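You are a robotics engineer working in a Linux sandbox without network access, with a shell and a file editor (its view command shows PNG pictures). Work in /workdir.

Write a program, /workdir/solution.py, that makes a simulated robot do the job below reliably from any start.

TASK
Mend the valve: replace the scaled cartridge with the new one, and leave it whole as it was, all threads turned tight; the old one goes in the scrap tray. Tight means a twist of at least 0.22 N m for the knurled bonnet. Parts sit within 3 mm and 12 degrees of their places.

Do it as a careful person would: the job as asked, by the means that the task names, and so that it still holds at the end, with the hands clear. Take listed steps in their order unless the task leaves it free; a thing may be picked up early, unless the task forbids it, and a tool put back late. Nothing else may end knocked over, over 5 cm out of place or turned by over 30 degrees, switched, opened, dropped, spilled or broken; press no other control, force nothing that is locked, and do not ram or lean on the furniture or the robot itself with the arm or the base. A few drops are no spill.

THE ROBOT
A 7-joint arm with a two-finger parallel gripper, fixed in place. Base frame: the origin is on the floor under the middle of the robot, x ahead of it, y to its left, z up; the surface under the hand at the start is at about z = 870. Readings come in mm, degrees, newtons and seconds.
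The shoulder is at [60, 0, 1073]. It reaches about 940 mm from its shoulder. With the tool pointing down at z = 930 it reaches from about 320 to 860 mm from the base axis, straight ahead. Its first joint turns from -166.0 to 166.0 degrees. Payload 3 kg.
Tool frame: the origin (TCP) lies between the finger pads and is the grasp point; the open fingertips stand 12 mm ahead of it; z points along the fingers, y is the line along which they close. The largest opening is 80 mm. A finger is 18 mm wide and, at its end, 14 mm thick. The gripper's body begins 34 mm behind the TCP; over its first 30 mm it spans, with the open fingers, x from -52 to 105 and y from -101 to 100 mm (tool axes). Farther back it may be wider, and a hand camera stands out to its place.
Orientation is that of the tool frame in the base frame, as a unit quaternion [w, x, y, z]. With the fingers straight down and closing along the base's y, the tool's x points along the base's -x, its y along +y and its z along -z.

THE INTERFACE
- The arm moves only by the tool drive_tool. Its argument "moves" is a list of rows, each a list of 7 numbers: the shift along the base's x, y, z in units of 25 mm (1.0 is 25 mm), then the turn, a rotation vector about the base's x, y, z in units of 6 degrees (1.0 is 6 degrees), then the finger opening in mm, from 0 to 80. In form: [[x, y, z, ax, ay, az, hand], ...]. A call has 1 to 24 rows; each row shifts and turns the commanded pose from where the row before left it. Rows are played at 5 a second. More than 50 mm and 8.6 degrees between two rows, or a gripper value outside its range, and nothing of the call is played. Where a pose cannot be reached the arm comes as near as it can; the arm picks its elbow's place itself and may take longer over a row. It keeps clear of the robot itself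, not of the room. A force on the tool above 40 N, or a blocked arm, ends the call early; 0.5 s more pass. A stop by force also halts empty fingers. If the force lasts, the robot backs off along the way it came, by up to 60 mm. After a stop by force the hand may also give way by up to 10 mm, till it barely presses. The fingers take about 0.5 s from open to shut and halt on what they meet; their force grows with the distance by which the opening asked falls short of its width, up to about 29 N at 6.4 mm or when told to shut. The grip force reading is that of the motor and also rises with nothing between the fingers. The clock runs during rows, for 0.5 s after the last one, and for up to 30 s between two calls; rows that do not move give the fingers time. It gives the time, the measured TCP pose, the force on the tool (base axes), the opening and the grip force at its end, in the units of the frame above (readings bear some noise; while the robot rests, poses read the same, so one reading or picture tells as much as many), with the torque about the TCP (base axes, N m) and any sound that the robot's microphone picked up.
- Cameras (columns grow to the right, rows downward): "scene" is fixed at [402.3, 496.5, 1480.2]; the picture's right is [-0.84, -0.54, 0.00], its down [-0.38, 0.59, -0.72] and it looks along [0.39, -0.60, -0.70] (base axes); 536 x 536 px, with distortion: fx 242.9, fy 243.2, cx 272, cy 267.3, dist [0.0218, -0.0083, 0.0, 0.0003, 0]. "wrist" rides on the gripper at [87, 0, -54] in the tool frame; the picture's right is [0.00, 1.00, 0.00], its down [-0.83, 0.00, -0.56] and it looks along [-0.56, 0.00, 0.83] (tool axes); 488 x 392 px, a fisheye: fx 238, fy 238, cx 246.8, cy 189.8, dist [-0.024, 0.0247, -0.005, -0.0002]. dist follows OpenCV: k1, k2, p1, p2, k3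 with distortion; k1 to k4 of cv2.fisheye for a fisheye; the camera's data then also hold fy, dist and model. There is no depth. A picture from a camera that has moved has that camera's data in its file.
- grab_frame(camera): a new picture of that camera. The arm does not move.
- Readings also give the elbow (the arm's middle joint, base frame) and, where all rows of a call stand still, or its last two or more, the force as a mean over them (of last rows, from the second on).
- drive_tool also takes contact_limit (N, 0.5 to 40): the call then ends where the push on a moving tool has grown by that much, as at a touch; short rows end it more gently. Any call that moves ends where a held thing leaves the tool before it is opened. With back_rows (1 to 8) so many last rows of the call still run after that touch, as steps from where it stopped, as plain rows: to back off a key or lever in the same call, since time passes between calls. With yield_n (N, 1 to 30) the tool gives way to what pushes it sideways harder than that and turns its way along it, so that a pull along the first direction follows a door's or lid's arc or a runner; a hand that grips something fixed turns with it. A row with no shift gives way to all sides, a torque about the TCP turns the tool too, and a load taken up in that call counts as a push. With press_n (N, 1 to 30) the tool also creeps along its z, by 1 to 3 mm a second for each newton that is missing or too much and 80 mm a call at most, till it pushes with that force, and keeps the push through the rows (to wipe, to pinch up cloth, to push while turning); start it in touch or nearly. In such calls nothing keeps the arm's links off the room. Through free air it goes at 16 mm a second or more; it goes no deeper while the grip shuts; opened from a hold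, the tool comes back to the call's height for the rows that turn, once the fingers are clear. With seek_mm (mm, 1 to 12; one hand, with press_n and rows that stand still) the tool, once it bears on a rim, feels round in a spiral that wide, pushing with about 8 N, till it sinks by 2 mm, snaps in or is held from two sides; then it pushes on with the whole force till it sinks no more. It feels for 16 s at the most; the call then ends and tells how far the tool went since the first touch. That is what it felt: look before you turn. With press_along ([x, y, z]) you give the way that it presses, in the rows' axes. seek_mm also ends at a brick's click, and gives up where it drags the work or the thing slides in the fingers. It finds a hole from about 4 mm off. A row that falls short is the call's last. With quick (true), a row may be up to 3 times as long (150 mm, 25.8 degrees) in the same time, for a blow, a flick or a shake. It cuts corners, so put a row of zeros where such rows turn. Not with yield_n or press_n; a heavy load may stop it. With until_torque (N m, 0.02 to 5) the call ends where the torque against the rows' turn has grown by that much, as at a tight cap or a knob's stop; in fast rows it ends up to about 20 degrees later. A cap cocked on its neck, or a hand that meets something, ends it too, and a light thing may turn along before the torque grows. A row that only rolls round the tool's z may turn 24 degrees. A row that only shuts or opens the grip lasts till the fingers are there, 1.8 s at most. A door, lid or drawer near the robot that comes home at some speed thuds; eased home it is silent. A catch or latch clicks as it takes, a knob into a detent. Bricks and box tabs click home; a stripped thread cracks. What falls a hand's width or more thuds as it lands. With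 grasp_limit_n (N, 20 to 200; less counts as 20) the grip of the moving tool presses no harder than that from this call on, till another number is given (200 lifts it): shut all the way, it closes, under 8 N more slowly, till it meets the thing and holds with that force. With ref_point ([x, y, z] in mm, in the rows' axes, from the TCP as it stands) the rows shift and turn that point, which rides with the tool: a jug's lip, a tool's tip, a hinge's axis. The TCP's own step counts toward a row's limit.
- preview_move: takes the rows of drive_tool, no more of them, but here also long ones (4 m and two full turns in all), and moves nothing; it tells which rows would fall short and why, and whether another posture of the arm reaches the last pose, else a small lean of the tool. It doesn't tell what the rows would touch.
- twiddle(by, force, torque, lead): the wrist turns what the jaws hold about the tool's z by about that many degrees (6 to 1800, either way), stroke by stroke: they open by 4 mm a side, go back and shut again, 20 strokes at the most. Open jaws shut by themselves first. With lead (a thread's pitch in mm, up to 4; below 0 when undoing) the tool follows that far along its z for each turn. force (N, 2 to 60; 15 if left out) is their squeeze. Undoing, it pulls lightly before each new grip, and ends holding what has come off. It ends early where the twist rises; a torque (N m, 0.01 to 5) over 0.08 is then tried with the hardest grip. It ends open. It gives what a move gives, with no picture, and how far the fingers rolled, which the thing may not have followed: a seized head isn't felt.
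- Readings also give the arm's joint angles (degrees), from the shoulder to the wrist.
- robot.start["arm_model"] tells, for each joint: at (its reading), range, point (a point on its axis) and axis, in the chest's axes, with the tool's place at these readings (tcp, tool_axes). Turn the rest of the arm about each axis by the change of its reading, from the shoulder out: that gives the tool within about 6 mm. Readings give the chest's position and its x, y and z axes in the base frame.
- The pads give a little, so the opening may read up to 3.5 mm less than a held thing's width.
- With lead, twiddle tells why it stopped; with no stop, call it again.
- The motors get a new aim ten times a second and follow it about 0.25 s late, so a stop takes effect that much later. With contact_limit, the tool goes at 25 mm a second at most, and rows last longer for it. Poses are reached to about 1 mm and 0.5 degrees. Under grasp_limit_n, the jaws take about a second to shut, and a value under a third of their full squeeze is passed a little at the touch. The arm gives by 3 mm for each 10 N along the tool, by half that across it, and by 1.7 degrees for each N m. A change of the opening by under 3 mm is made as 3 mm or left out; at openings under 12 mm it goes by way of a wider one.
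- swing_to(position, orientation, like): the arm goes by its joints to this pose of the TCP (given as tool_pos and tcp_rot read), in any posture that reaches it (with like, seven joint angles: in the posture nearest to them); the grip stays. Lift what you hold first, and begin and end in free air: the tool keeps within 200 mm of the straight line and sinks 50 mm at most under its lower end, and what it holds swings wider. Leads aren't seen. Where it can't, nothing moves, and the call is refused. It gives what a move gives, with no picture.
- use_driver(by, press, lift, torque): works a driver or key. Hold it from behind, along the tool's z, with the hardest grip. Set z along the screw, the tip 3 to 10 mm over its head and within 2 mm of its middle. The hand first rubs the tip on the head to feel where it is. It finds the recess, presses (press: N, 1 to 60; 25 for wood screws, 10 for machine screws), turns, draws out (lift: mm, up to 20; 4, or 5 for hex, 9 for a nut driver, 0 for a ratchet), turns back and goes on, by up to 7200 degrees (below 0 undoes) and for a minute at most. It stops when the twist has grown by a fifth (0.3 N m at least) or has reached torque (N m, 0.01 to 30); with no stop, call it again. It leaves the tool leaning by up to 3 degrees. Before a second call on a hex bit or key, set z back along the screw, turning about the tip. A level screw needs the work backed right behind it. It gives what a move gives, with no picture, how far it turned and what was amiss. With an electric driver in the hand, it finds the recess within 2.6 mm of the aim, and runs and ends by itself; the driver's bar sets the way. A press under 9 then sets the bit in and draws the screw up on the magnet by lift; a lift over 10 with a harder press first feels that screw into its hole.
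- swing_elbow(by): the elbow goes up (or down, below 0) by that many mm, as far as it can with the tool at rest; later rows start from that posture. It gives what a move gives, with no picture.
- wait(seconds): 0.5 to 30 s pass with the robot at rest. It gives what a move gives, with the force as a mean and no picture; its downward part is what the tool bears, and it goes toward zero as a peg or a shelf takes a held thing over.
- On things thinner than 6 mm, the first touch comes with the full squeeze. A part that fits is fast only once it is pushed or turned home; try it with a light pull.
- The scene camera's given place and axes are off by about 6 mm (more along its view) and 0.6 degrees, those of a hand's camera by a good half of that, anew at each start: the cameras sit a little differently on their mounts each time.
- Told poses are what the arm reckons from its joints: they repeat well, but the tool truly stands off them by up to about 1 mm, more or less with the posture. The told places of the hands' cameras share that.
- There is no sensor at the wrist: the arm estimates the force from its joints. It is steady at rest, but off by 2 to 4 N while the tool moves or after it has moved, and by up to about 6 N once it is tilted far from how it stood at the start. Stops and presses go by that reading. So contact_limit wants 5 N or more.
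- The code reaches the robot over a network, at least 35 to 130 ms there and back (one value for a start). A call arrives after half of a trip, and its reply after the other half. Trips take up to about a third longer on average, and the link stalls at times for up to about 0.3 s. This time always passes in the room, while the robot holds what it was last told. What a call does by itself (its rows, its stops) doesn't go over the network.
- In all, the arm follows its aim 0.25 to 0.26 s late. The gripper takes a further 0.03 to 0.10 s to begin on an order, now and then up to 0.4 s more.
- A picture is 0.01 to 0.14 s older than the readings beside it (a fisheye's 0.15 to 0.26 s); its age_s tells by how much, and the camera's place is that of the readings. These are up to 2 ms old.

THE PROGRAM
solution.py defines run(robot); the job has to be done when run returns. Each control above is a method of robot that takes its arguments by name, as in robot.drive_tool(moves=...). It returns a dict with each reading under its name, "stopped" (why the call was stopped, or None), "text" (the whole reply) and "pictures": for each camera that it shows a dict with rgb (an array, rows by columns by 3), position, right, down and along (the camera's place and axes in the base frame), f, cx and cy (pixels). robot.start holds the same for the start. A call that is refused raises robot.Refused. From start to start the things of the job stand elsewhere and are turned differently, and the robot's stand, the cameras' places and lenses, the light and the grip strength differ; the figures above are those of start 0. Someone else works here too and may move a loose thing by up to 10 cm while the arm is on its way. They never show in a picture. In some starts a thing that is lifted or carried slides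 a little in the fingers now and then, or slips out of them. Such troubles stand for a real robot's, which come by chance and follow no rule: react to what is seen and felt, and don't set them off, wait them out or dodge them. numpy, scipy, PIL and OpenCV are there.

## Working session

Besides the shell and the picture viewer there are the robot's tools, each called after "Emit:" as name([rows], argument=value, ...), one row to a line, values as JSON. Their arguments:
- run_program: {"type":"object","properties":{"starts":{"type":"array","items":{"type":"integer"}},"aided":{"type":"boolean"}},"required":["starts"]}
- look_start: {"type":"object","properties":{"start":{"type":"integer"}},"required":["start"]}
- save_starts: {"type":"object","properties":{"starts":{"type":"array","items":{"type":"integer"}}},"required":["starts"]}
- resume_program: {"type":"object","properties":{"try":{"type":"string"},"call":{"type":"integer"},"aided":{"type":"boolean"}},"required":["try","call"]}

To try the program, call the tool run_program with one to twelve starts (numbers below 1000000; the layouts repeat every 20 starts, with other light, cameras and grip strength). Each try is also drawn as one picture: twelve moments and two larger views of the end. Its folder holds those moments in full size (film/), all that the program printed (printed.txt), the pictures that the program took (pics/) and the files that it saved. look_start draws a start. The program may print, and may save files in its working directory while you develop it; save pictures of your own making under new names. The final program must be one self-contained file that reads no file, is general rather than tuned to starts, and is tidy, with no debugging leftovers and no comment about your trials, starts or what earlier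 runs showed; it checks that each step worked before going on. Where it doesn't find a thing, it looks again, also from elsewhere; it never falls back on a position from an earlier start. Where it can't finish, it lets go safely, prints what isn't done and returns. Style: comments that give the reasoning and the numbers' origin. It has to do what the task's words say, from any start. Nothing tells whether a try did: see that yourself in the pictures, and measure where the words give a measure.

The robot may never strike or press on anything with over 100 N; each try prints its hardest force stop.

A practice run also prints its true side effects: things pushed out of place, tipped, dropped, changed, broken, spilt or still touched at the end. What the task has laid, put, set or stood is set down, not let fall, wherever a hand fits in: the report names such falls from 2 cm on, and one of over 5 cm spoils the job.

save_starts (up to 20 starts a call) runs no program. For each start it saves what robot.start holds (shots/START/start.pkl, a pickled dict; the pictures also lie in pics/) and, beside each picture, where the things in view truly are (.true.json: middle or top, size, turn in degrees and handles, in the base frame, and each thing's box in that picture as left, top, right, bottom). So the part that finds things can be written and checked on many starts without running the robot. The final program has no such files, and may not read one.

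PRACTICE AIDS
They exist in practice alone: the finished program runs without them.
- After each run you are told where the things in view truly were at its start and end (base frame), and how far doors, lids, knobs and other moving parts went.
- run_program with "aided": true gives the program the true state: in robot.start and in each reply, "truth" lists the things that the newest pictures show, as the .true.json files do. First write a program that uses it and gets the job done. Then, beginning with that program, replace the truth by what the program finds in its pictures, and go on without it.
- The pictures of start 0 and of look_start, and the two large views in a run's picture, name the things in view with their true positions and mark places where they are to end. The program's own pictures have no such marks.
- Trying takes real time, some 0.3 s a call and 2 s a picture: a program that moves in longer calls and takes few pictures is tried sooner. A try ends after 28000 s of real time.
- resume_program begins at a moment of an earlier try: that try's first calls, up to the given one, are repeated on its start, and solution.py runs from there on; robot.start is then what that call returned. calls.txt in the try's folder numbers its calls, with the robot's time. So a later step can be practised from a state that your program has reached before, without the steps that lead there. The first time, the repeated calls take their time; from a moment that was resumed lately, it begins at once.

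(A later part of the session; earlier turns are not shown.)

```bash
cd /workdir && ls runs/051_start15 runs/051_start15/film && cat src/z_dev.py && grep -v "fit find" runs/051_start15/log.txt | sed 's/, /,/g' | cut -c1-170 | sed -n '/scrap_old/,/fit_new/p' | head -120
```

```text
runs/051_start15:
01.pkl
02.pkl
03.pkl
04.pkl
05.pkl
06.pkl
07.pkl
08.pkl
09.pkl
10.pkl
11.pkl
12.pkl
13.pkl
14.pkl
15.pkl
16.pkl
17.pkl
18.pkl
19.pkl
20.pkl
21.pkl
22.pkl
23.pkl
24.pkl
25.pkl
26.pkl
27.pkl
28.pkl
29.pkl
30.pkl
31.pkl
32.pkl
33.pkl
34.pkl
35.pkl
36.pkl
37.pkl
38.pkl
calls.txt
film
film.png
log.txt
pics
printed.txt
solution.py

runs/051_start15/film:
00_0s.png
01_22s.png
02_39s.png
03_57s.png
04_76s.png
05_94s.png
06_114s.png
07_136s.png
08_161s.png
09_200s.png
10_255s.png
11_296s.png


# ---- development harness (not part of the final program)
import pickle, sys, traceback
_run = run
_log = None
def LOG(*a):
    print(*a, file=_log); _log.flush()
def _f(x):
    if isinstance(x, Fit): return f'Fit({_f(x.pose)} sup {x.support:.2f})'
    if isinstance(x, Pose): return f'<{np.round(x.at,1).tolist()} yaw {x.yaw:.1f} lean {x.lean:.1f}>'
    if isinstance(x, Part): return x.name
    if isinstance(x, Grasp): return 'Grasp'+_f(x.tool)+f' h {heading_of(x.tool):.0f}'
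    if isinstance(x, (float, np.floating)): return f'{x:.2f}'
    if isinstance(x, np.ndarray): return str(np.round(x).tolist())
    if isinstance(x, (int, str, bool, type(None))): return str(x)
    return '.'
class Proxy:
    def __init__(s, r):
        s.r = r; s.start = r.start; s.Refused = r.Refused; s.T = {}; s.n = 0; s.last = r.start; s.job = None; s.calls = 0
    def __getattr__(s, name):
        def call(**k):
            r = getattr(s.r, name)(**k); s.calls += 1
            for x in r.get('truth', []): s.T[x['name']] = x
            tr = ' '.join(f"{n[0].upper()}{[int(v) for v in s.T[n]['centre']]}{s.T[n]['yaw']:.0f}/{s.T[n]['tilt']}".replace(' ', '') for n in ('knurled bonnet', 'scaled cartridge', 'new cartridge') if n in s.T)
            if 'shower valve' in s.T: tr += f" V{[int(v) for v in s.T['shower valve']['centre']]}{s.T['shower valve']['yaw']:.0f}".replace(', ', ',')
            if name == 'grab_frame':
                s.n += 1; j = s.job
                pickle.dump(dict(pic=r['pictures']['wrist'], truth=dict(s.T), mount=(j.mount.at, j.mount.axes), tool=(j.arm.pose.at, j.arm.pose.axes), valve=j.valve and (j.valve.at, j.valve.axes), held=j.held and (j.held.part.name, j.held.grip.at, j.held.grip.axes), who=sys._getframe(3).f_code.co_name, w=j.arm.reading['grip_width']), open(f'{s.n:02d}.pkl', 'wb'))
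                LOG(f'#{s.calls} PIC {s.n}', tr)
            elif 'tool_pos' in r:
                s.last = r; w, x, y, z = r['tcp_rot']; P = Pose(r['tool_pos'], Rotation.from_quat([x, y, z, w]).as_matrix())
                LOG(f"#{s.calls} t{r['t']} {len(k.get('moves', []))}r", ','.join(a[:5] for a in k if a != 'moves'), r['tool_pos'], f'h{heading_of(P):.1f} l{180-P.lean:.1f} F', r['ft_force'], 'Mz', r['moment'][2], 'w', r['grip_width'], tr, (r['stopped'] or '')[:70])
            return r
        return call
def _wrap(cls, name):
    f = getattr(cls, name)
    def g(self, *a, **k):
        LOG('>>', name, *map(_f, a))
        try: r = f(self, *a, **k)
        except Mishap as m: LOG('!!', name, m); raise
        extra = ''
        if name in ('check_grip', 'close_on') and self.held: extra = 'grip ' + _f(self.held.grip) + str(np.round(self.held.grip.axes[:, 2], 3)) + ' part ' + _f(self.held_pose())
        if name in ('bring_over_valve', 'look_at_valve', 'get_bearings'): extra = 'valve ' + _f(self.valve)
        if name == 'get_bearings': extra += ' mount ' + str(np.round(self.mount.at, 1))
        if name == 'look_at_tray': extra = _f(self.tray)
        LOG('<<', name, _f(r), extra); return r
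    g.__name__ = name; setattr(cls, name, g)
for _n in ('get_bearings look_at_valve is_home examine locate look_at_tray check_grip handiest close_on pick set_down park feed loosen pull_off unscrew screw_down tighten take_off_bonnet scrap_old_cartridge fit_new_cartridge put_on_bonnet recover stand_up bring_over_valve check_scrap lay_in_tray roll roll_out way_to_room').split():
    if hasattr(Job, _n): _wrap(Job, _n)
_fit = fit
def fit(*a, **k):
    r = _fit(*a, **k)
    who = sys._getframe(1).f_code.co_name
    if who in ('check_grip', 'bring_over_valve', 'pick', 'find_standing', 'find_fallen'): LOG('     fit', who, _f(r))
    return r
_init = Job.__init__
def _init2(self, robot):
    _init(self, robot); robot.job = self
Job.__init__ = _init2
_cal = calibrate
def calibrate(*a):
    r = _cal(*a); LOG('<< calibrate', _f(r)); return r
_hov = height_on_valve
def height_on_valve(*a):
    r = _hov(*a); LOG('<< height_on_valve', _f(a[2]), _f(r)); return r
_tia = tray_is_at
def tray_is_at(view, tray):
    r = _tia(view, tray); LOG('<< tray_is_at', bool(r)); return r
DROPS = ()
_goto = Arm.goto
def _dropping_goto(self, *targets, step=45.0):
    j = _proxy.job
    key = j.held and (j.held.part.name[0] + ('2' if j.held.part is BONNET and j.unscrewed == THREAD else ''))
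    mode = [m for m in _todo if key and m.rstrip('tT') == key]
    if mode and len(targets) > 4 and apart(targets[0].at, targets[-1].at) > 50:
        _todo.remove(mode[0]); k = int(_rng.uniform(0, 1) * len(targets))
        if mode[0][-1] in 'tT':
            k = int(_rng.uniform(.5, 1) * len(targets)) if key in 'ob' else int(_rng.uniform(0, .4) * len(targets))
            _goto(self, *targets[:k + 1], step=step); p = self.pose
            p = p.shifted(z=25 if mode[0][-1] == 't' else 70); _goto(self, p, step=25)
            rows = []
            with suppress(Mishap): _goto(self, hand(p.at, heading_of(p), _rng.uniform(42, 55)), step=25)
        else:
            rows = self.rows(self.way(targets[:k + 3], step, 8))
            for r in rows[-3:]: r[6] = self.gripped + 10
        rows += [[0, 0, 0, 0, 0, 0, self.gripped + (22 if key in 'on' else 10)]] * 3
        LOG('DROP', key, k); print('DROP', mode[0])
        for i in range(0, len(rows), 24): self.reading = self.robot.drive_tool(moves=rows[i:i + 24])
        self.play([np.zeros(6)] * 4)
    return _goto(self, *targets, step=step)
Arm.goto = _dropping_goto
_pick = Job.pick
def _dropping_pick(self, part, pose, grasp):
    _pick(self, part, pose, grasp)
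    for m in _todo:
        if ':' in m and m[0] == part.name[0].upper() and m[1:].split(':')[1] == str(_proxy.start_id):
            _todo.remove(m); self.arm.rise(float(m[1:].split(':')[0]) - 8, rest=2); LOG('DROP', m); print('DROP', m)
            self.arm.reading = self.robot.drive_tool(moves=[[0, 0, 0, 0, 0, 0, self.arm.gripped + 22]] * 4); self.arm.play([np.zeros(6)] * 4)
Job.pick = _dropping_pick
_pull = Job.pull_off
def _dropping_pull(self):
    r = _pull(self)
    for m in _todo:
        if r and m[0] == 'U':
            _todo.remove(m); self.arm.rise(float(m[1:]), step=20); LOG('DROP', m); print('DROP', m)
            self.arm.reading = self.robot.drive_tool(moves=[[0, 0, 0, 0, 0, 0, self.arm.gripped + 22]] * 4); self.arm.play([np.zeros(6)] * 4)
    return r
Job.pull_off = _dropping_pull
def _plant(self, key):
    m = next((m for m in _todo if m[0] == 'P' and m[1] == key), None)
    if not m: return
    _todo.remove(m); part, grip = self.held
    where = m[2:] or _rng.choice(['block', 'tray'])
    for _ in range(3000):
        if where == 'tray': at = self.tray @ (_rng.choice([-1, 1]) * _rng.uniform(10, 35), _rng.uniform(-5, 5), _rng.uniform(25, 40))
        else:
            side = np.sign((self.valve.inverse() @ self.tray.at)[1])
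            at = self.valve @ (_rng.uniform(-60, 90), side * _rng.uniform(70, 85), _rng.uniform(25, 50))
        tool = hand((0, 0, 0), _rng.uniform(0, 360), _rng.uniform(45, 55)); pts = hull(part, tool @ grip)
        shift = at - (*(tool @ grip @ (0, 0, 21))[:2], pts[:, 2].min()); tool = tool.shifted(*shift)
        if self.awkwardness(tool, 35, part, pts + shift) < 200 and self.arm.reaches(tool.at_height(LOOK_HEIGHT), tool): break
    else: return
    self.travel(tool); LOG('DROP', m, where); print('DROP', m, where)
    self.arm.reading = self.robot.drive_tool(moves=[[0, 0, 0, 0, 0, 0, self.arm.gripped + 22]] * 8); self.arm.play([np.zeros(6)] * 4)
_lay, _bring = Job.lay_in_tray, Job.bring_over_valve
def _lay2(self): _plant(self, 'o'); return _lay(self)
def _bring2(self, yaw): _plant(self, self.held.part.name[0]); return _bring(self, yaw)
Job.lay_in_tray, Job.bring_over_valve = _lay2, _bring2
GUIDED = False
_leads = leads
def leads(part, views, earlier, centre):
    found = list(islice(_leads(part, views, earlier, centre), 6))
    t = _proxy.T.get({'o': 'scaled cartridge', 'n': 'new cartridge', 'b': 'knurled bonnet'}[part.name[0]])
    LOG('LEADS', part.name, [np.round(p).tolist() for p in found], 'truth', t and t['centre'])
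    return iter([np.array(t['centre'])] if GUIDED and views is not earlier else found)
def run(robot):
    global _proxy, _log, _rng, _todo
    _rng = np.random.default_rng(int(abs(robot.start['tool_pos'][0]) * 10) + int(robot.start['pictures']['wrist']['rgb'][100].sum()))
    _todo = list(DROPS)
    _log = open('log.txt', 'w')
    _proxy = Proxy(robot)
    _proxy.start_id = next((int(t['centre'][1]) for t in robot.start.get('truth', []) if t['name'] == 'new cartridge'), 0)
    for m in DROPS:
        if m.startswith('R='):
            sys.path.insert(0, '/workdir'); import rec, types
            S = types.SimpleNamespace(**globals())
            old = rec.job_from(S, m[2:])
            def get_bearings(self):
                for k in 'valve axis mount overviews clutter tray seen'.split(): setattr(self, k, getattr(old, k))
                self.arm.opening = min(80, round(robot.start['grip_width']))
                if 'out' in DROPS: self.valve_top = NECK_TOP
                if 'fitted' in DROPS: del self.seen[NEW]
                self.recover()
            def take_off_bonnet(self): pass
            Job.get_bearings, Job.take_off_bonnet = get_bearings, take_off_bonnet
    if 'nobonnet' in DROPS:
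        def put_on_bonnet(self): pass
        Job.put_on_bonnet = put_on_bonnet
    _run(_proxy)
>> scrap_old_cartridge
>> locate new cartridge
#84 t123.6 7r  [470.5,460.3,1059.9] h90.2 l0.1 F [0.2,0.1,-1.2] Mz -0.03 w 63.1 K[693,147,884]-45/0 S[604,275,972]-90/0 N[468,419,900]-94/0 V[605,275,920]-90 
#85 PIC 11 K[693,147,884]-45/0 S[604,275,972]-90/0 N[468,419,900]-94/0 V[605,275,920]-90
<< locate <[469.7,420.1,869.7] yaw 0.0 lean 0.0> 
>> look_at_tray
#86 t126.1 9r  [545.1,445.9,1059.8] h146.2 l0.3 F [-0.6,1.0,-0.6] Mz 0.05 w 63.1 K[693,147,884]-45/0 S[604,275,972]-90/0 N[468,419,900]-94/0 V[605,275,920]-90 
#87 PIC 12 K[693,147,884]-45/0 S[604,275,972]-90/0 N[468,419,900]-94/0 V[605,275,920]-90
<< look_at_tray 2.92 <[579.8,421.8,874.0] yaw 56.5 lean 0.0>
>> look_at_valve
#88 t128.5 9r  [604.7,317.5,1060.2] h89.8 l0.1 F [0.5,0.6,0.2] Mz -0.15 w 63.1 K[693,147,884]-45/0 S[604,275,972]-90/0 N[468,419,900]-94/0 V[605,275,920]-90 
#89 PIC 13 K[693,147,884]-45/0 S[604,275,972]-90/0 N[468,419,900]-94/0 V[605,275,920]-90
<< look_at_valve . valve <[606.1,275.6,870.0] yaw 179.8 lean 0.0>
>> is_home old cartridge .
<< height_on_valve old cartridge 0.08
<< is_home . 
>> handiest old cartridge . .
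<< handiest Grasp<[606.1,275.6,997.5] yaw -90.2 lean 180.0> h 90 
#91 t129.8 2r  [604.7,317.4,1060.1] h89.8 l0.1 F [0.5,0.7,0.2] Mz -0.16 w 29.9 K[693,147,884]-45/0 S[604,275,972]-90/0 N[468,419,900]-94/0 V[605,275,920]-90 
#92 t130.9 3r  [606.4,275.7,1060.0] h89.8 l0.1 F [1.1,0.2,0.0] Mz -0.12 w 29.9 K[693,147,884]-45/0 S[604,275,972]-90/0 N[468,419,900]-94/0 V[605,275,920]-90 
>> close_on old cartridge <[606.1,275.6,942.0] yaw 179.8 lean 0.0> Grasp<[606.1,275.6,997.5] yaw -90.2 lean 180.0> h 90
#93 t132.1 3r  [605.9,275.5,1020.7] h89.8 l0.5 F [0.8,-0.1,0.2] Mz 0.02 w 29.9 K[693,147,884]-45/0 S[604,275,972]-90/0 N[468,419,900]-94/0 V[605,275,920]-90 
#94 t132.8 1r  [605.8,275.5,1020.8] h89.8 l0.5 F [0.8,0.0,0.3] Mz 0.02 w 29.9 K[693,147,884]-45/0 S[604,275,972]-90/0 N[468,419,900]-94/0 V[605,275,920]-90 
#95 t134.6 6r conta [606.1,275.6,998.0] h89.8 l0.4 F [0.4,1.4,0.2] Mz 0.11 w 29.9 K[693,147,884]-45/0 S[604,275,972]-90/0 N[468,419,900]-94/0 V[605,275,920]-90 
#96 t135.7 2r  [606.0,275.6,997.9] h89.8 l0.4 F [0.4,1.3,-0.1] Mz 0.12 w 8.3 K[693,147,884]-45/0 S[604,275,973]-90/0 N[468,419,900]-94/0 V[605,275,920]-90 
<< close_on None grip <[0.1,0.0,55.9] yaw 90.0 lean 179.9>[-0.001 -0.    -1.   ] part <[606.4,275.6,942.0] yaw 179.8 lean 0.4>
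#97 t137.3 5r  [606.5,275.5,1046.3] h89.8 l0.5 F [1.5,0.7,-1.2] Mz -0.12 w 8.3 K[693,147,884]-45/0 S[605,275,1021]-90/0 N[468,419,900]-94/0 V[605,275,920]-90 
#99 t139.1 13r  [584.9,370.0,1028.8] h111.0 l24.6 F [0.9,-0.2,-1.3] Mz -0.3 w 0.0 K[693,147,884]-45/0 S[559,422,895]8/83 N[468,419,900]-94/0 V[605,275,920]-90 stopped in 
!! scrap_old_cartridge the part slipped out of the fingers
>> recover
#100 t140.2 2r  [585.0,369.8,1028.6] h111.0 l24.6 F [0.5,-0.2,-0.9] Mz -0.28 w 13.9 K[693,147,884]-45/0 S[559,422,895]8/83 N[468,419,900]-94/0 V[605,275,920]-90 
#101 t141.4 3r  [584.7,369.5,1060.5] h111.0 l24.6 F [-0.5,0.1,-0.7] Mz -0.23 w 13.9 K[693,147,884]-45/0 S[559,422,895]8/83 N[468,419,900]-94/0 V[605,275,920]-90 
#102 t143.1 6r  [584.8,370.0,1060.0] h111.1 l0.3 F [1.1,-0.1,-0.3] Mz 0.05 w 13.9 K[693,147,884]-45/0 S[559,422,895]8/83 N[468,419,900]-94/0 V[605,275,920]-90 
<< recover None 
>> scrap_old_cartridge
>> locate new cartridge
#103 t145.1 6r  [459.4,458.3,1059.6] h105.0 l0.2 F [0.5,1.3,-0.1] Mz 0.07 w 13.9 K[693,147,884]-45/0 S[559,422,895]8/83 N[468,419,900]-94/0 V[605,275,920]-90 
#104 PIC 14 K[693,147,884]-45/0 S[559,422,895]8/83 N[468,419,900]-94/0 V[605,275,920]-90
<< locate <[470.1,419.4,869.5] yaw 0.0 lean 0.0> 
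>> look_at_tray
#105 t147.1 7r  [546.5,444.0,1060.4] h146.4 l0.1 F [0.6,0.1,0.1] Mz -0.09 w 13.9 K[693,147,884]-45/0 S[559,422,895]8/83 N[468,419,900]-94/0 V[605,275,920]-90 
#106 PIC 15 K[693,147,884]-45/0 S[559,422,895]8/83 N[468,419,900]-94/0 V[605,275,920]-90
<< look_at_tray 0.10 <[579.8,421.9,874.0] yaw 56.5 lean 0.0>
>> look_at_valve
#107 t149.5 9r  [606.2,315.2,1059.8] h89.8 l0.4 F [-0.2,0.4,0.3] Mz -0.12 w 13.9 K[693,147,884]-45/0 S[559,422,895]8/83 N[468,419,900]-94/0 V[605,275,920]-90 
#108 PIC 16 K[693,147,884]-45/0 S[559,422,895]8/83 N[468,419,900]-94/0 V[605,275,920]-90
<< look_at_valve . valve <[605.5,275.8,870.0] yaw 179.8 lean 0.0>
>> is_home old cartridge .
<< is_home False 
>> locate old cartridge
#109 t150.9 4r  [606.2,315.1,1190.5] h89.8 l0.4 F [0.9,0.8,-0.6] Mz -0.13 w 13.9 K[693,147,884]-45/0 S[559,422,895]8/83 N[468,419,900]-94/0 V[605,275,920]-90 
#110 t154.1 13r  [563.1,141.5,1220.4] h-0.2 l0.4 F [-0.2,1.0,-0.3] Mz 0.04 w 13.9 K[693,147,884]-45/0 S[559,422,895]8/83 N[468,419,900]-94/0 V[605,275,920]-90 
#111 PIC 17 K[693,147,884]-45/0 S[559,422,895]8/83 N[468,419,900]-94/0 V[605,275,920]-90
#112 t156.6 9r  [561.7,460.0,1219.7] h0.1 l0.2 F [0.8,0.3,-1.0] Mz -0.1 w 13.9 K[693,147,884]-45/0 S[559,422,895]8/83 N[468,419,900]-94/0 V[605,275,920]-90 
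#113 PIC 18 K[693,147,884]-45/0 S[559,422,895]8/83 N[468,419,900]-94/0 V[605,275,920]-90
#114 t158.4 6r  [563.2,270.6,1220.2] h0.1 l0.2 F [0.7,0.8,-0.5] Mz -0.09 w 13.9 K[693,147,884]-45/0 S[559,422,895]8/83 N[468,419,900]-94/0 V[605,275,920]-90 
#115 PIC 19 K[693,147,884]-45/0 S[559,422,895]8/83 N[468,419,900]-94/0 V[605,275,920]-90
LEADS old cartridge [[610.0,276.0,966.0],[560.0,421.0,894.0],[850.0,116.0,926.0],[855.0,46.0,966.0],[590.0,271.0,934.0],[660.0,176.0,886.0]] truth [559.0,422.0,895.0]
>> examine old cartridge [560.0,421.0,894.0]
#116 t160.8 7r  [559.7,421.2,1115.5] h-44.3 l0.3 F [1.6,-0.5,-0.5] Mz -0.06 w 13.9 K[693,147,884]-45/0 S[559,422,895]8/83 N[468,419,900]-94/0 V[605,275,920]-90 
#117 t161.7 2r  [560.4,420.9,1095.2] h-44.2 l0.2 F [0.4,-0.6,-0.6] Mz 0.02 w 13.9 K[693,147,884]-45/0 S[559,422,895]8/83 N[468,419,900]-94/0 V[605,275,920]-90 
#118 PIC 20 K[693,147,884]-45/0 S[559,422,895]8/83 N[468,419,900]-94/0 V[605,275,920]-90
#119 t164.9 13r  [560.7,421.0,1095.3] h40.1 l0.3 F [0.3,1.0,-0.3] Mz 0.08 w 13.9 K[693,147,884]-45/0 S[559,422,895]8/83 N[468,419,900]-94/0 V[605,275,920]-90 
#120 PIC 21 K[693,147,884]-45/0 S[559,422,895]8/83 N[468,419,900]-94/0 V[605,275,920]-90
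#121 t168.1 13r  [561.2,420.2,1096.0] h123.7 l0.1 F [1.4,-0.1,-1.2] Mz -0.05 w 13.9 K[693,147,884]-45/0 S[559,422,895]8/83 N[468,419,900]-94/0 V[605,275,920]-90 
#122 PIC 22 K[693,147,884]-45/0 S[559,422,895]8/83 N[468,419,900]-94/0 V[605,275,920]-90
#123 t171.3 13r  [559.8,420.4,1094.6] h208.0 l0.3 F [0.3,0.4,0.0] Mz -0.06 w 13.9 K[693,147,884]-45/0 S[559,422,895]8/83 N[468,419,900]-94/0 V[605,275,920]-90 
#124 PIC 23 K[693,147,884]-45/0 S[559,422,895]8/83 N[468,419,900]-94/0 V[605,275,920]-90
<< examine <[574.5,395.4,891.5] yaw 115.9 lean 90.0> 
<< locate <[574.5,395.4,891.5] yaw 115.9 lean 90.0> 
>> roll_out old cartridge <[574.5,395.4,891.5] yaw 115.9 lean 90.0>
<< roll_out <[574.5,395.4,891.5] yaw 115.9 lean 90.0> 
>> handiest old cartridge . .
<< handiest Grasp<[565.3,414.3,907.0] yaw -64.1 lean 180.0> h 116 
>> pick old cartridge <[574.5,395.4,891.5] yaw 115.9 lean 90.0> Grasp<[565.3,414.3,907.0] yaw -64.1 lean 180.0> h 116
#126 t190.5 2r  [559.7,420.5,1094.6] h207.9 l0.3 F [0.3,0.5,-0.1] Mz -0.06 w 51.0 K[693,147,884]-45/0 S[559,422,895]8/83 N[468,419,900]-94/0 V[605,275,920]-90 
#127 t193.9 14r  [565.0,414.2,1059.8] h115.8 l0.1 F [0.9,1.8,-0.1] Mz -0.03 w 51.0 K[693,147,884]-45/0 S[559,422,895]8/83 N[468,419,900]-94/0 V[605,275,920]-90 
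#128 t195.2 4r  [565.0,414.2,962.3] h115.9 l0.1 F [1.0,1.7,-0.4] Mz -0.11 w 51.0 K[693,147,884]-45/0 S[559,422,895]8/83 N[468,419,900]-94/0 V[605,275,920]-90 
#129 PIC 24 K[693,147,884]-45/0 S[559,422,895]8/83 N[468,419,900]-94/0 V[605,275,920]-90
     fit pick Fit(<[574.4,396.6,891.8] yaw 115.9 lean 90.0> sup 0.41)
>> close_on old cartridge <[574.5,395.4,891.5] yaw 115.9 lean 90.0> Grasp<[565.3,414.3,907.0] yaw -64.1 lean 180.0> h 116
#130 t196.4 3r  [565.1,414.0,926.7] h115.9 l0.1 F [0.7,-0.4,-0.8] Mz -0.06 w 51.0 K[693,147,884]-45/0 S[559,422,895]8/83 N[468,419,900]-94/0 V[605,275,920]-90 
#131 t197.2 1r  [565.2,413.9,926.7] h115.9 l0.1 F [0.9,-0.4,-0.7] Mz -0.06 w 51.0 K[693,147,884]-45/0 S[559,422,895]8/83 N[468,419,900]-94/0 V[605,275,920]-90 
#132 t198.7 5r conta [565.7,413.8,907.6] h115.9 l0.1 F [0.0,0.6,0.5] Mz 0.05 w 51.0 K[693,147,884]-45/0 S[559,422,895]8/83 N[468,419,900]-94/0 V[605,275,920]-90 
#133 t200.4 2r  [565.8,413.9,907.5] h115.9 l0.1 F [0.0,0.7,0.2] Mz 0.04 w 36.0 K[693,147,884]-45/0 S[562,423,895]8/83 N[468,419,900]-94/0 V[605,275,920]-90 
<< close_on None grip <[20.5,0.0,16.0] yaw 57.9 lean 89.9>[-1.    -0.     0.001] part <[574.7,395.5,891.5] yaw -64.1 lean 90.0>
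#134 t201.3 2r  [565.8,413.7,915.2] h115.9 l0.1 F [0.7,1.2,-2.4] Mz -0.15 w 36.0 K[693,147,884]-45/0 S[562,422,903]8/83 N[468,419,900]-94/0 V[605,275,920]-90 
#135 PIC 25 K[693,147,884]-45/0 S[562,422,903]8/83 N[468,419,900]-94/0 V[605,275,920]-90
>> check_grip .
     fit check_grip Fit(<[576.6,396.5,899.4] yaw 109.7 lean 84.7> sup 0.47)
     fit check_grip Fit(<[575.5,395.0,898.8] yaw -62.4 lean 94.9> sup 0.21)
     fit check_grip Fit(<[573.9,397.0,889.7] yaw 117.8 lean 89.2> sup 0.14)
     fit check_grip Fit(<[576.5,397.0,899.1] yaw 109.6 lean 84.4> sup 0.59)
     fit check_grip Fit(<[576.2,397.2,898.8] yaw 109.4 lean 85.1> sup 0.45)
     fit check_grip Fit(<[576.1,393.2,905.9] yaw -63.5 lean 96.3> sup 0.20)
     fit check_grip Fit(<[576.5,396.9,899.1] yaw 108.4 lean 84.2> sup 0.54)
     fit check_grip Fit(<[574.4,398.5,896.6] yaw -59.0 lean 94.1> sup 0.32)
     fit check_grip Fit(<[575.3,396.3,898.4] yaw -62.4 lean 100.1> sup 0.20)
     fit check_grip Fit(<[576.7,396.6,899.3] yaw 110.0 lean 84.2> sup 0.54)
     fit check_grip Fit(<[576.6,396.5,899.4] yaw 109.7 lean 84.7> sup 0.47)
     fit check_grip Fit(<[576.4,391.9,903.3] yaw -64.1 lean 92.8> sup 0.26)
     fit check_grip Fit(<[573.4,399.4,889.7] yaw 115.2 lean 76.7> sup 0.24)
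     fit check_grip Fit(<[574.2,397.4,892.1] yaw 112.0 lean 88.0> sup 0.20)
     fit check_grip Fit(<[576.5,393.0,900.9] yaw -63.3 lean 104.3> sup 0.29)
     fit check_grip Fit(<[576.8,396.3,899.6] yaw 110.3 lean 84.0> sup 0.54)
     fit check_grip Fit(<[577.2,390.6,902.8] yaw 105.7 lean 89.8> sup 0.26)
     fit check_grip Fit(<[578.8,389.2,904.2] yaw -62.8 lean 99.5> sup 0.26)
     fit check_grip Fit(<[575.1,395.6,889.0] yaw 115.2 lean 79.5> sup 0.18)
     fit check_grip Fit(<[576.3,392.8,891.5] yaw 111.7 lean 88.8> sup 0.15)
     fit check_grip Fit(<[578.7,388.0,896.0] yaw -63.5 lean 100.5> sup 0.20)
<< check_grip None grip <[19.7,-2.3,16.1] yaw -174.6 lean 95.6>[-0.995  0.001 -0.097] part <[576.5,397.0,899.1] yaw 109.6 lean 84.4>
<< pick None 
>> lay_in_tray
#137 t203.6 2r  [565.5,414.0,939.6] h115.9 l0.1 F [0.4,-0.5,-1.5] Mz -0.03 w 36.0 K[693,147,884]-45/0 S[561,423,927]8/83 N[468,419,900]-94/0 V[605,275,920]-90 
#138 t205.5 7r  [574.5,412.0,939.4] h75.0 l0.3 F [0.8,1.2,-1.4] Mz -0.11 w 36.0 K[693,147,884]-45/0 S[577,421,927]-33/83 N[468,419,900]-94/0 V[605,275,920]-90 
#139 PIC 26 K[693,147,884]-45/0 S[577,421,927]-33/83 N[468,419,900]-94/0 V[605,275,920]-90
<< tray_is_at True
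>> set_down <[574.9,412.2,907.5] yaw -105.0 lean 180.0>
#140 t206.5 2r  [574.8,412.4,939.3] h75.2 l0.2 F [1.0,0.6,-0.2] Mz -0.12 w 36.0 K[693,147,884]-45/0 S[577,422,927]-33/83 N[468,419,900]-94/0 V[605,275,920]-90 
#141 t207.5 2r  [575.8,412.5,926.3] h74.7 l0.2 F [0.6,2.0,-1.0] Mz 0.01 w 36.0 K[693,147,884]-45/0 S[578,422,914]-33/83 N[468,419,900]-94/0 V[605,275,920]-90 
```

```bash
cd /workdir && grep -v "fit " runs/051_start15/log.txt | sed 's/, /,/g' | cut -c1-190 | sed -n '/#140 /,/fit_new/p' | head -60; cat runs/051_start15/printed.txt; for s in 1 2 5 10 12 14 17; do echo == $s; grep -v "fit " runs/051_start$s/log.txt | sed 's/, /,/g' | grep -E "DROP|!!|<< handiest|>> set_down|<< close_on|<< check_grip|<< locate" | cut -c1-150; done
```

```text
#140 t206.5 2r  [574.8,412.4,939.3] h75.2 l0.2 F [1.0,0.6,-0.2] Mz -0.12 w 36.0 K[693,147,884]-45/0 S[577,422,927]-33/83 N[468,419,900]-94/0 V[605,275,920]-90 
#141 t207.5 2r  [575.8,412.5,926.3] h74.7 l0.2 F [0.6,2.0,-1.0] Mz 0.01 w 36.0 K[693,147,884]-45/0 S[578,422,914]-33/83 N[468,419,900]-94/0 V[605,275,920]-90 
#142 t210.4 15r conta [575.8,412.4,907.4] h74.7 l0.3 F [0.0,0.2,0.2] Mz 0.14 w 36.0 K[693,147,884]-45/0 S[578,422,895]-32/83 N[468,419,900]-94/0 V[605,275,920]-90 stopped in row 12: the forc
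#143 t211.6 5r conta [575.8,412.5,906.9] h74.7 l0.3 F [-0.1,0.7,-1.1] Mz 0.04 w 36.0 K[693,147,884]-45/0 S[578,422,895]-29/85 N[468,419,900]-94/0 V[605,275,920]-90 stopped in row 4: the forc
#144 t212.6 2r  [576.0,412.5,906.8] h74.7 l0.3 F [-0.1,0.6,-0.6] Mz 0.04 w 47.9 K[693,147,884]-45/0 S[581,421,892]-15/90 N[468,419,900]-94/0 V[605,275,920]-90 
#145 t214.7 8r  [574.9,412.5,1061.0] h74.7 l0.3 F [0.7,0.0,0.0] Mz -0.19 w 47.9 K[693,147,884]-45/0 S[581,421,892]-15/90 N[468,419,900]-94/0 V[605,275,920]-90 
#146 t215.9 3r  [574.7,412.3,1059.7] h74.7 l0.2 F [1.2,0.9,-0.2] Mz -0.12 w 47.9 K[693,147,884]-45/0 S[581,421,892]-15/90 N[468,419,900]-94/0 V[605,275,920]-90 
<< set_down None 
<< lay_in_tray None 
>> look_at_tray
#147 t218.6 11r  [547.5,444.4,1059.9] h146.5 l0.1 F [1.1,0.2,-0.7] Mz -0.07 w 47.9 K[693,147,884]-45/0 S[581,421,892]-15/90 N[468,419,900]-94/0 V[605,275,920]-90 
#148 PIC 27 K[693,147,884]-45/0 S[581,421,892]-15/90 N[468,419,900]-94/0 V[605,275,920]-90
<< look_at_tray 0.41 <[580.0,422.2,874.0] yaw 56.3 lean 0.0>
>> locate old cartridge
>> examine old cartridge [577.0,413.0,892.0]
#149 t224.1 24r  [573.5,415.4,1093.4] h-30.7 l0.3 F [0.9,1.4,-0.3] Mz -0.13 w 47.9 K[693,147,884]-45/0 S[581,421,892]-15/90 N[468,419,900]-94/0 V[605,275,920]-90 
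#150 t225.2 3r  [575.9,413.2,1094.7] h-45.4 l0.3 F [0.4,1.4,-0.9] Mz -0.05 w 47.9 K[693,147,884]-45/0 S[581,421,892]-15/90 N[468,419,900]-94/0 V[605,275,920]-90 
#151 PIC 28 K[693,147,884]-45/0 S[581,421,892]-15/90 N[468,419,900]-94/0 V[605,275,920]-90
#152 t228.4 13r  [577.0,413.7,1094.9] h38.9 l0.3 F [0.2,0.8,-0.1] Mz -0.03 w 47.9 K[693,147,884]-45/0 S[581,421,892]-15/90 N[468,419,900]-94/0 V[605,275,920]-90 
#153 PIC 29 K[693,147,884]-45/0 S[581,421,892]-15/90 N[468,419,900]-94/0 V[605,275,920]-90
#154 t231.6 13r  [577.2,412.0,1094.5] h122.5 l0.1 F [1.7,0.4,-0.1] Mz -0.08 w 47.9 K[693,147,884]-45/0 S[581,421,892]-15/90 N[468,419,900]-94/0 V[605,275,920]-90 
#155 PIC 30 K[693,147,884]-45/0 S[581,421,892]-15/90 N[468,419,900]-94/0 V[605,275,920]-90
#156 t234.8 13r  [577.2,413.1,1095.0] h206.3 l0.3 F [0.8,0.9,-0.6] Mz -0.04 w 47.9 K[693,147,884]-45/0 S[581,421,892]-15/90 N[468,419,900]-94/0 V[605,275,920]-90 
#157 PIC 31 K[693,147,884]-45/0 S[581,421,892]-15/90 N[468,419,900]-94/0 V[605,275,920]-90
<< examine <[574.5,391.9,891.5] yaw 73.8 lean 90.0> 
<< locate <[574.5,391.9,891.5] yaw 73.8 lean 90.0> 
<< scrap_old_cartridge None 
>> fit_new_cartridge
Trouble: the part slipped out of the fingers.
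The valve is mended.
== 1
<< close_on None grip <[0.6,0.0,19.1] yaw 54.5 lean 179.8>[-0.004 -0.    -1.   ] part <[605.4,174.8,959.0] yaw -179.9 lean 0.1>
>> set_down <[693.7,46.7,889.0] yaw -90.0 lean 180.0>
<< locate <[630.2,366.8,870.2] yaw 0.0 lean 0.0> 
<< handiest Grasp<[605.8,175.3,997.5] yaw -89.5 lean 180.0> h 90 
<< close_on None grip <[0.1,-0.0,55.3] yaw 90.2 lean 179.9>[-0.001  0.    -1.   ] part <[605.5,175.3,942.0] yaw -179.5 lean 0.2>
DROP Potray tray
!! scrap_old_cartridge the part slipped out of the fingers
<< locate <[630.0,366.0,870.7] yaw 0.0 lean 0.0> 
<< locate <[513.6,451.5,891.5] yaw 172.3 lean 90.0> 
<< handiest Grasp<[492.8,454.3,907.0] yaw -7.7 lean 180.0> h 172 
<< close_on None grip <[21.0,-0.0,15.7] yaw 176.0 lean 90.2>[-1.     0.    -0.004] part <[513.6,451.2,891.5] yaw 172.1 lean 90.0>
<< check_grip None grip <[17.1,-0.4,17.3] yaw -167.9 lean 90.4>[-1.     0.    -0.007] part <[509.7,451.8,897.9] yaw 141.0 lean 89.8>
>> set_down <[502.4,409.8,908.8] yaw -90.0 lean 180.0>
<< locate <[506.9,388.4,891.5] yaw 89.0 lean 90.0> 
<< locate <[630.5,366.5,871.0] yaw 0.0 lean 0.0> 
<< handiest Grasp<[630.5,366.5,926.5] yaw -62.0 lean 180.0> h 118 
<< close_on None grip <[0.2,-0.0,54.7] yaw 90.2 lean 179.5>[-0.009  0.    -1.   ] part <[631.0,366.8,871.0] yaw -152.0 lean 0.0>
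<< check_grip None grip <[-0.3,0.5,54.1] yaw 90.2 lean 179.6>[-0.005 -0.005 -1.   ] part <[630.1,366.9,879.9] yaw -152.0 lean 0.4>
!! bring_over_valve the part slipped out of the fingers
!! fit_new_cartridge the part slipped out of the fingers
<< locate <[630.9,366.6,870.0] yaw -168.3 lean 0.0> 
<< handiest Grasp<[630.9,366.6,925.5] yaw -62.0 lean 180.0> h 118 
<< close_on None grip <[-0.3,-0.0,55.2] yaw 90.2 lean 179.9>[ 0.001  0.    -1.   ] part <[631.2,366.8,870.0] yaw -152.0 lean 0.1>
<< check_grip None grip <[-1.5,0.4,54.0] yaw 90.2 lean 179.8>[ 0.002 -0.003 -1.   ] part <[630.4,367.6,880.1] yaw -152.0 lean 0.3>
<< check_grip None grip <[-0.4,-0.1,55.8] yaw 90.2 lean 179.1>[-0.016 -0.    -1.   ] part <[607.2,173.1,988.3] yaw -179.5 lean 1.4>
== 2
<< close_on None grip <[-0.3,-0.0,19.6] yaw 54.2 lean 179.8>[ 0.003  0.    -1.   ] part <[606.5,225.4,959.0] yaw 179.6 lean 0.2>
>> set_down <[694.6,97.3,889.0] yaw -90.0 lean 180.0>
<< locate <[531.2,328.9,870.0] yaw 0.0 lean 0.0> 
<< handiest Grasp<[606.8,226.6,997.5] yaw -90.3 lean 180.0> h 90 
<< close_on None grip <[0.2,-0.0,55.7] yaw 89.6 lean 179.9>[-0.001  0.    -1.   ] part <[607.2,226.6,942.0] yaw 179.7 lean 0.2>
DROP Potray tray
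!! scrap_old_cartridge the part slipped out of the fingers
<< locate <[531.2,328.7,870.1] yaw 0.0 lean 0.0> 
<< locate <[505.1,440.1,891.5] yaw -27.7 lean 90.0> 
<< handiest Grasp<[523.7,430.3,907.0] yaw -27.7 lean 180.0> h 152 
<< close_on None grip <[-20.6,-0.0,15.4] yaw 94.6 lean 90.0>[1.    0.    0.001] part <[505.2,440.3,891.5] yaw -27.6 lean 90.0>
<< check_grip None grip <[-21.6,1.1,15.1] yaw 6.3 lean 95.8>[ 0.995 -0.    -0.101] part <[503.9,439.4,899.7] yaw -30.3 lean 84.2>
>> set_down <[508.3,474.7,906.5] yaw -60.0 lean 180.0>
<< locate <[500.9,494.5,891.5] yaw -60.2 lean 90.0> 
<< locate <[531.0,328.3,870.2] yaw 0.0 lean 0.0> 
<< handiest Grasp<[531.0,328.3,925.7] yaw -85.0 lean 180.0> h 95 
<< close_on None grip <[-0.3,0.0,55.0] yaw -0.4 lean 179.9>[-0.001 -0.    -1.   ] part <[531.2,328.3,870.2] yaw -85.0 lean 0.1>
<< check_grip None grip <[1.0,-0.6,54.1] yaw -0.4 lean 179.8>[ 0.001  0.003 -1.   ] part <[532.4,328.2,879.5] yaw -85.0 lean 0.4>
<< check_grip None grip <[0.5,-0.1,53.4] yaw -0.4 lean 179.1>[-0.015 -0.    -1.   ] part <[608.0,226.4,990.6] yaw -179.7 lean 1.0>
== 5
<< close_on None grip <[0.2,0.0,19.0] yaw 54.2 lean 180.0>[ 0.  0. -1.] part <[604.4,224.4,959.0] yaw -180.0 lean 0.0>
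>> set_down <[656.4,60.5,889.0] yaw 150.0 lean 180.0>
<< locate <[531.2,317.3,870.2] yaw 0.0 lean 0.0> 
<< handiest Grasp<[603.3,223.7,997.5] yaw -89.9 lean 180.0> h 90 
<< close_on None grip <[-0.1,0.0,54.9] yaw 90.3 lean 179.8>[-0.003 -0.    -1.   ] part <[603.6,223.7,942.0] yaw -179.9 lean 0.0>
DROP Potray tray
!! scrap_old_cartridge the part slipped out of the fingers
<< locate <[531.3,317.5,870.3] yaw 0.0 lean 0.0> 
<< locate <[530.7,462.9,891.5] yaw -140.8 lean 90.0> 
<< handiest Grasp<[514.5,449.6,907.0] yaw -140.8 lean 180.0> h 39 
<< close_on None grip <[-20.8,0.0,14.3] yaw 136.2 lean 89.8>[ 1.    -0.     0.003] part <[530.5,463.2,891.5] yaw 39.2 lean 90.0>
<< check_grip None grip <[-21.7,-0.0,14.7] yaw 100.3 lean 90.0>[ 1.    -0.     0.001] part <[531.4,463.5,899.7] yaw -136.6 lean 89.8>
>> set_down <[526.7,468.1,908.3] yaw -135.0 lean 174.0>
<< locate <[543.4,480.6,891.5] yaw -135.0 lean 90.0> 
<< locate <[531.2,317.2,870.3] yaw 0.0 lean 0.0> 
<< handiest Grasp<[531.2,317.2,925.8] yaw -69.0 lean 180.0> h 111 
<< close_on None grip <[0.2,0.0,55.0] yaw 179.9 lean 179.8>[-0.004 -0.    -1.   ] part <[531.4,317.3,870.3] yaw 111.0 lean 0.1>
<< check_grip None grip <[0.0,0.3,53.9] yaw 179.9 lean 179.6>[-0.006 -0.001 -1.   ] part <[530.9,317.3,879.5] yaw 111.0 lean 0.2>
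<< check_grip None grip <[0.4,0.1,61.1] yaw 179.9 lean 178.7>[-0.023 -0.    -1.   ] part <[604.2,224.5,982.0] yaw 179.8 lean 1.1>
== 10
<< close_on None grip <[0.6,0.0,18.9] yaw 54.3 lean 180.0>[ 0. -0. -1.] part <[604.6,226.0,959.0] yaw -179.8 lean 0.3>
>> set_down <[692.2,98.2,889.0] yaw -90.0 lean 180.0>
<< locate <[508.7,349.0,870.1] yaw 0.0 lean 0.0> 
<< handiest Grasp<[603.8,227.4,997.5] yaw -89.8 lean 180.0> h 90 
<< close_on None grip <[-0.2,0.0,55.7] yaw 90.4 lean 180.0>[ 0. -0. -1.] part <[604.2,227.5,942.0] yaw -179.8 lean 0.3>
DROP Potray tray
!! scrap_old_cartridge the part slipped out of the fingers
<< locate <[508.3,348.9,870.0] yaw 77.9 lean 0.0> 
<< locate <[528.0,468.8,891.5] yaw 137.6 lean 90.0> 
<< handiest Grasp<[512.5,483.0,907.0] yaw -42.4 lean 180.0> h 138 
<< close_on None grip <[20.8,0.0,15.4] yaw -21.2 lean 89.9>[-1.    -0.     0.002] part <[528.2,469.0,891.5] yaw 137.6 lean 90.0>
<< check_grip None grip <[21.3,0.3,14.5] yaw 4.2 lean 89.4>[-1.     0.     0.011] part <[528.2,468.5,899.8] yaw -51.8 lean 90.5>
>> set_down <[526.9,452.0,906.5] yaw -90.0 lean 180.0>
<< locate <[522.9,431.1,891.5] yaw 90.0 lean 90.0> 
<< locate <[508.5,349.4,870.3] yaw 0.0 lean 0.0> 
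<< handiest Grasp<[508.5,349.4,925.8] yaw -99.0 lean 180.0> h 81 
<< close_on None grip <[0.4,-0.0,55.6] yaw -0.0 lean 179.5>[-0.008  0.    -1.   ] part <[508.9,349.3,870.3] yaw -99.0 lean 0.0>
<< check_grip None grip <[1.2,0.9,54.4] yaw -0.0 lean 179.4>[-0.009 -0.004 -1.   ] part <[507.9,348.7,879.0] yaw -99.0 lean 0.2>
<< check_grip None grip <[2.8,1.1,54.6] yaw -0.0 lean 178.0>[-0.034 -0.003 -0.999] part <[602.2,226.7,989.6] yaw -179.5 lean 1.9>
== 12
<< close_on None grip <[0.5,0.0,18.6] yaw 54.5 lean 179.8>[ 0.004 -0.    -1.   ] part <[604.2,126.6,959.0] yaw -179.4 lean 0.2>
>> set_down <[692.1,-33.4,889.0] yaw 150.0 lean 180.0>
<< locate <[450.3,258.2,870.0] yaw 38.6 lean 0.0> 
<< handiest Grasp<[604.7,127.6,997.5] yaw -89.1 lean 180.0> h 91 
<< close_on None grip <[0.6,-0.0,54.8] yaw 90.2 lean 179.9>[ 0.001  0.    -1.   ] part <[604.6,127.6,942.0] yaw -179.1 lean 0.2>
DROP Potray tray
!! scrap_old_cartridge the part slipped out of the fingers
<< locate <[450.5,259.6,869.9] yaw 0.0 lean 0.0> 
<< locate <[556.9,326.8,891.5] yaw 84.7 lean 90.0> 
<< handiest Grasp<[558.8,347.7,907.0] yaw -95.3 lean 180.0> h 85 
<< close_on None grip <[21.0,0.0,16.1] yaw 150.8 lean 90.3>[-1.    -0.    -0.006] part <[557.4,326.7,891.5] yaw -95.3 lean 90.0>
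<< check_grip None grip <[21.1,-1.3,15.2] yaw -178.7 lean 95.4>[-0.995  0.001 -0.095] part <[558.4,325.9,899.6] yaw 82.3 lean 84.8>
>> set_down <[553.6,303.7,906.6] yaw -105.0 lean 180.0>
<< locate <[551.2,282.5,891.5] yaw 74.5 lean 90.0> 
<< locate <[450.0,258.3,870.0] yaw 19.1 lean 0.0> 
<< handiest Grasp<[450.0,258.3,925.5] yaw -156.0 lean 180.0> h 24 
<< close_on None grip <[0.1,-0.0,55.4] yaw 0.2 lean 179.8>[ 0.003  0.    -1.   ] part <[449.9,258.4,870.0] yaw -156.0 lean 0.2>
<< check_grip None grip <[-1.4,0.0,54.5] yaw 0.2 lean 179.7>[ 0.005  0.001 -1.   ] part <[451.1,258.9,879.3] yaw -155.9 lean 0.1>
<< check_grip None grip <[-1.3,0.3,55.5] yaw 0.2 lean 178.4>[-0.028 -0.001 -1.   ] part <[604.9,127.4,988.4] yaw -179.0 lean 1.8>
== 14
<< close_on None grip <[0.6,-0.0,18.9] yaw 54.5 lean 179.9>[-0.001  0.    -1.   ] part <[554.3,175.0,959.0] yaw -179.9 lean 0.1>
>> set_down <[646.7,46.8,889.0] yaw -90.0 lean 180.0>
<< locate <[454.3,260.6,870.2] yaw 0.0 lean 0.0> 
<< handiest Grasp<[554.6,175.8,997.5] yaw -89.7 lean 180.0> h 90 
<< close_on None grip <[-0.1,-0.0,55.8] yaw 89.6 lean 179.7>[ 0.006  0.    -1.   ] part <[554.7,175.8,942.0] yaw -179.7 lean 0.2>
DROP Potray tray
!! scrap_old_cartridge the part slipped out of the fingers
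<< locate <[454.5,259.7,870.3] yaw 0.0 lean 0.0> 
<< locate <[472.7,448.0,888.0] yaw 0.1 lean 57.0> 
<< handiest Grasp<[455.0,447.9,907.0] yaw -179.8 lean 180.0> h 0 
<< close_on None grip <[-17.6,-0.0,18.8] yaw 179.8 lean 123.0>[ 0.839  0.    -0.545] part <[472.7,448.2,888.0] yaw 0.1 lean 57.0>
<< check_grip None grip <[-18.4,1.1,20.5] yaw 179.8 lean 123.4>[ 0.835 -0.    -0.55 ] part <[473.5,449.0,894.5] yaw 0.2 lean 56.6>
>> set_down <[469.6,424.1,906.0] yaw -165.0 lean 138.0>
<< locate <[473.9,425.8,874.2] yaw 0.0 lean 0.0> 
<< locate <[455.1,260.7,870.3] yaw 0.0 lean 0.0> 
<< handiest Grasp<[455.1,260.7,925.8] yaw -66.0 lean 180.0> h 114 
<< close_on None grip <[-0.0,-0.0,56.1] yaw 180.0 lean 179.8>[-0.004  0.    -1.   ] part <[454.8,260.6,870.3] yaw 114.0 lean 0.3>
<< check_grip None grip <[-0.7,-0.5,55.4] yaw 180.0 lean 179.6>[ 0.006  0.003 -1.   ] part <[455.0,261.3,878.3] yaw 114.0 lean 0.5>
<< check_grip None grip <[0.4,-0.1,54.4] yaw 180.0 lean 179.0>[-0.017  0.001 -1.   ] part <[556.3,174.6,991.1] yaw -179.6 lean 1.4>
== 17
<< close_on None grip <[0.2,-0.0,18.7] yaw 54.3 lean 179.6>[-0.006  0.    -1.   ] part <[556.4,225.5,959.0] yaw -179.8 lean 0.2>
>> set_down <[648.4,97.5,889.0] yaw -90.0 lean 180.0>
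<< locate <[457.5,311.6,870.3] yaw 0.0 lean 0.0> 
<< handiest Grasp<[557.3,226.4,997.5] yaw -89.7 lean 180.0> h 90 
<< close_on None grip <[-0.5,0.0,55.6] yaw 90.1 lean 179.9>[-0.001 -0.    -1.   ] part <[557.5,226.4,942.0] yaw -179.7 lean 0.2>
DROP Potray tray
!! scrap_old_cartridge the part slipped out of the fingers
<< locate <[457.4,312.1,870.4] yaw 0.0 lean 0.0> 
<< locate <[562.6,372.6,891.5] yaw -167.7 lean 90.0> 
<< handiest Grasp<[542.1,368.1,907.0] yaw -167.7 lean 180.0> h 12 
<< close_on None grip <[-21.3,0.0,16.0] yaw 96.3 lean 90.0>[ 1.    -0.     0.001] part <[562.6,372.7,891.5] yaw 12.0 lean 90.0>
<< check_grip None grip <[-21.6,1.7,15.5] yaw 8.3 lean 95.5>[ 0.995 -0.    -0.095] part <[562.6,374.3,899.9] yaw -172.9 lean 84.5>
>> set_down <[554.3,368.7,906.9] yaw -105.0 lean 180.0>
<< locate <[567.0,387.6,891.5] yaw -104.4 lean 90.0> 
<< locate <[458.0,311.7,870.7] yaw 0.0 lean 0.0> 
<< handiest Grasp<[458.0,311.7,926.2] yaw -172.0 lean 180.0> h 8 
<< close_on None grip <[0.2,-0.0,55.3] yaw 0.4 lean 179.9>[ 0.002  0.    -1.   ] part <[457.9,312.2,870.7] yaw -172.0 lean 0.0>
<< check_grip None grip <[0.1,0.1,54.8] yaw 0.4 lean 179.4>[ 0.011 -0.    -1.   ] part <[457.9,311.9,879.3] yaw -172.0 lean 0.5>
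<< check_grip None grip <[0.8,0.3,54.5] yaw 0.4 lean 178.7>[-0.023  0.001 -1.   ] part <[557.6,226.6,989.3] yaw -179.7 lean 1.8>
```

```bash
cd /workdir && for f in $(grep -l "slipped" runs/*/printed.txt); do d=$(dirname $f); echo "$(basename $d): $(grep -c slipped $f) $(grep -c DROP $f) $(tail -1 $f | cut -c1-70)"; done | awk '$3==0' | tail -50; sed -n 95,102p runs/051_start15/calls.txt | cut -c1-400; sed -n 130,148p runs/051_start15/calls.txt | cut -c1-300
```

```text
015_start11: 3 0 TypeError: unsupported operand type(s) for +: 'NoneType' and 'int'
024_start2: 2 0 Not done: put the old cartridge in the tray.
027_start13: 2 0 The valve is mended.
027_start2: 1 0 The valve is mended.
031_start204: 1 0 The valve is mended.
031_start205: 1 0 The valve is mended.
033_start202: 2 0 The valve is mended.
034_start202: 1 0 The valve is mended.
039_start210: 1 0 The valve is mended.
039_start211: 1 0 The valve is mended.
039_start213: 1 0 The valve is mended.
039_start214: 1 0 The valve is mended.
039_start217: 1 0 The valve is mended.
040_start221: 1 0 The valve is mended.
040_start222: 3 0 The valve is mended.
040_start224: 1 0 Not done: put the old cartridge in the tray.
040_start229: 1 0 The valve is mended.
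046_start249: 1 0 The valve is mended.
047_start16: 1 0 The valve is mended.
047_start18: 1 0 The valve is mended.
048_start250: 1 0 The valve is mended.
048_start254: 4 0 The valve is mended.
048_start258: 1 0 The valve is mended.
049_start269: 1 0 The valve is mended.
050_start271: 1 0 The valve is mended.
050_start276: 1 0 The valve is mended.
050_start277: 1 0 The valve is mended.
051_start15: 1 0 The valve is mended.
95 134.6 s drive_tool
96 135.7 s drive_tool
97 137.3 s drive_tool
98 137.3 s preview_move
99 139.1 s drive_tool
100 140.2 s drive_tool
101 141.4 s drive_tool
102 143.1 s drive_tool
130 196.4 s drive_tool
131 197.2 s drive_tool
132 198.7 s drive_tool
133 200.4 s drive_tool
134 201.3 s drive_tool
135 201.4 s grab_frame
136 202.6 s preview_move
137 203.6 s drive_tool
138 205.5 s drive_tool
139 205.5 s grab_frame
140 206.5 s drive_tool
141 207.5 s drive_tool
142 210.4 s drive_tool
143 211.6 s drive_tool
144 212.6 s drive_tool
145 214.7 s drive_tool
146 215.9 s drive_tool
147 218.6 s drive_tool
148 218.7 s grab_frame
```

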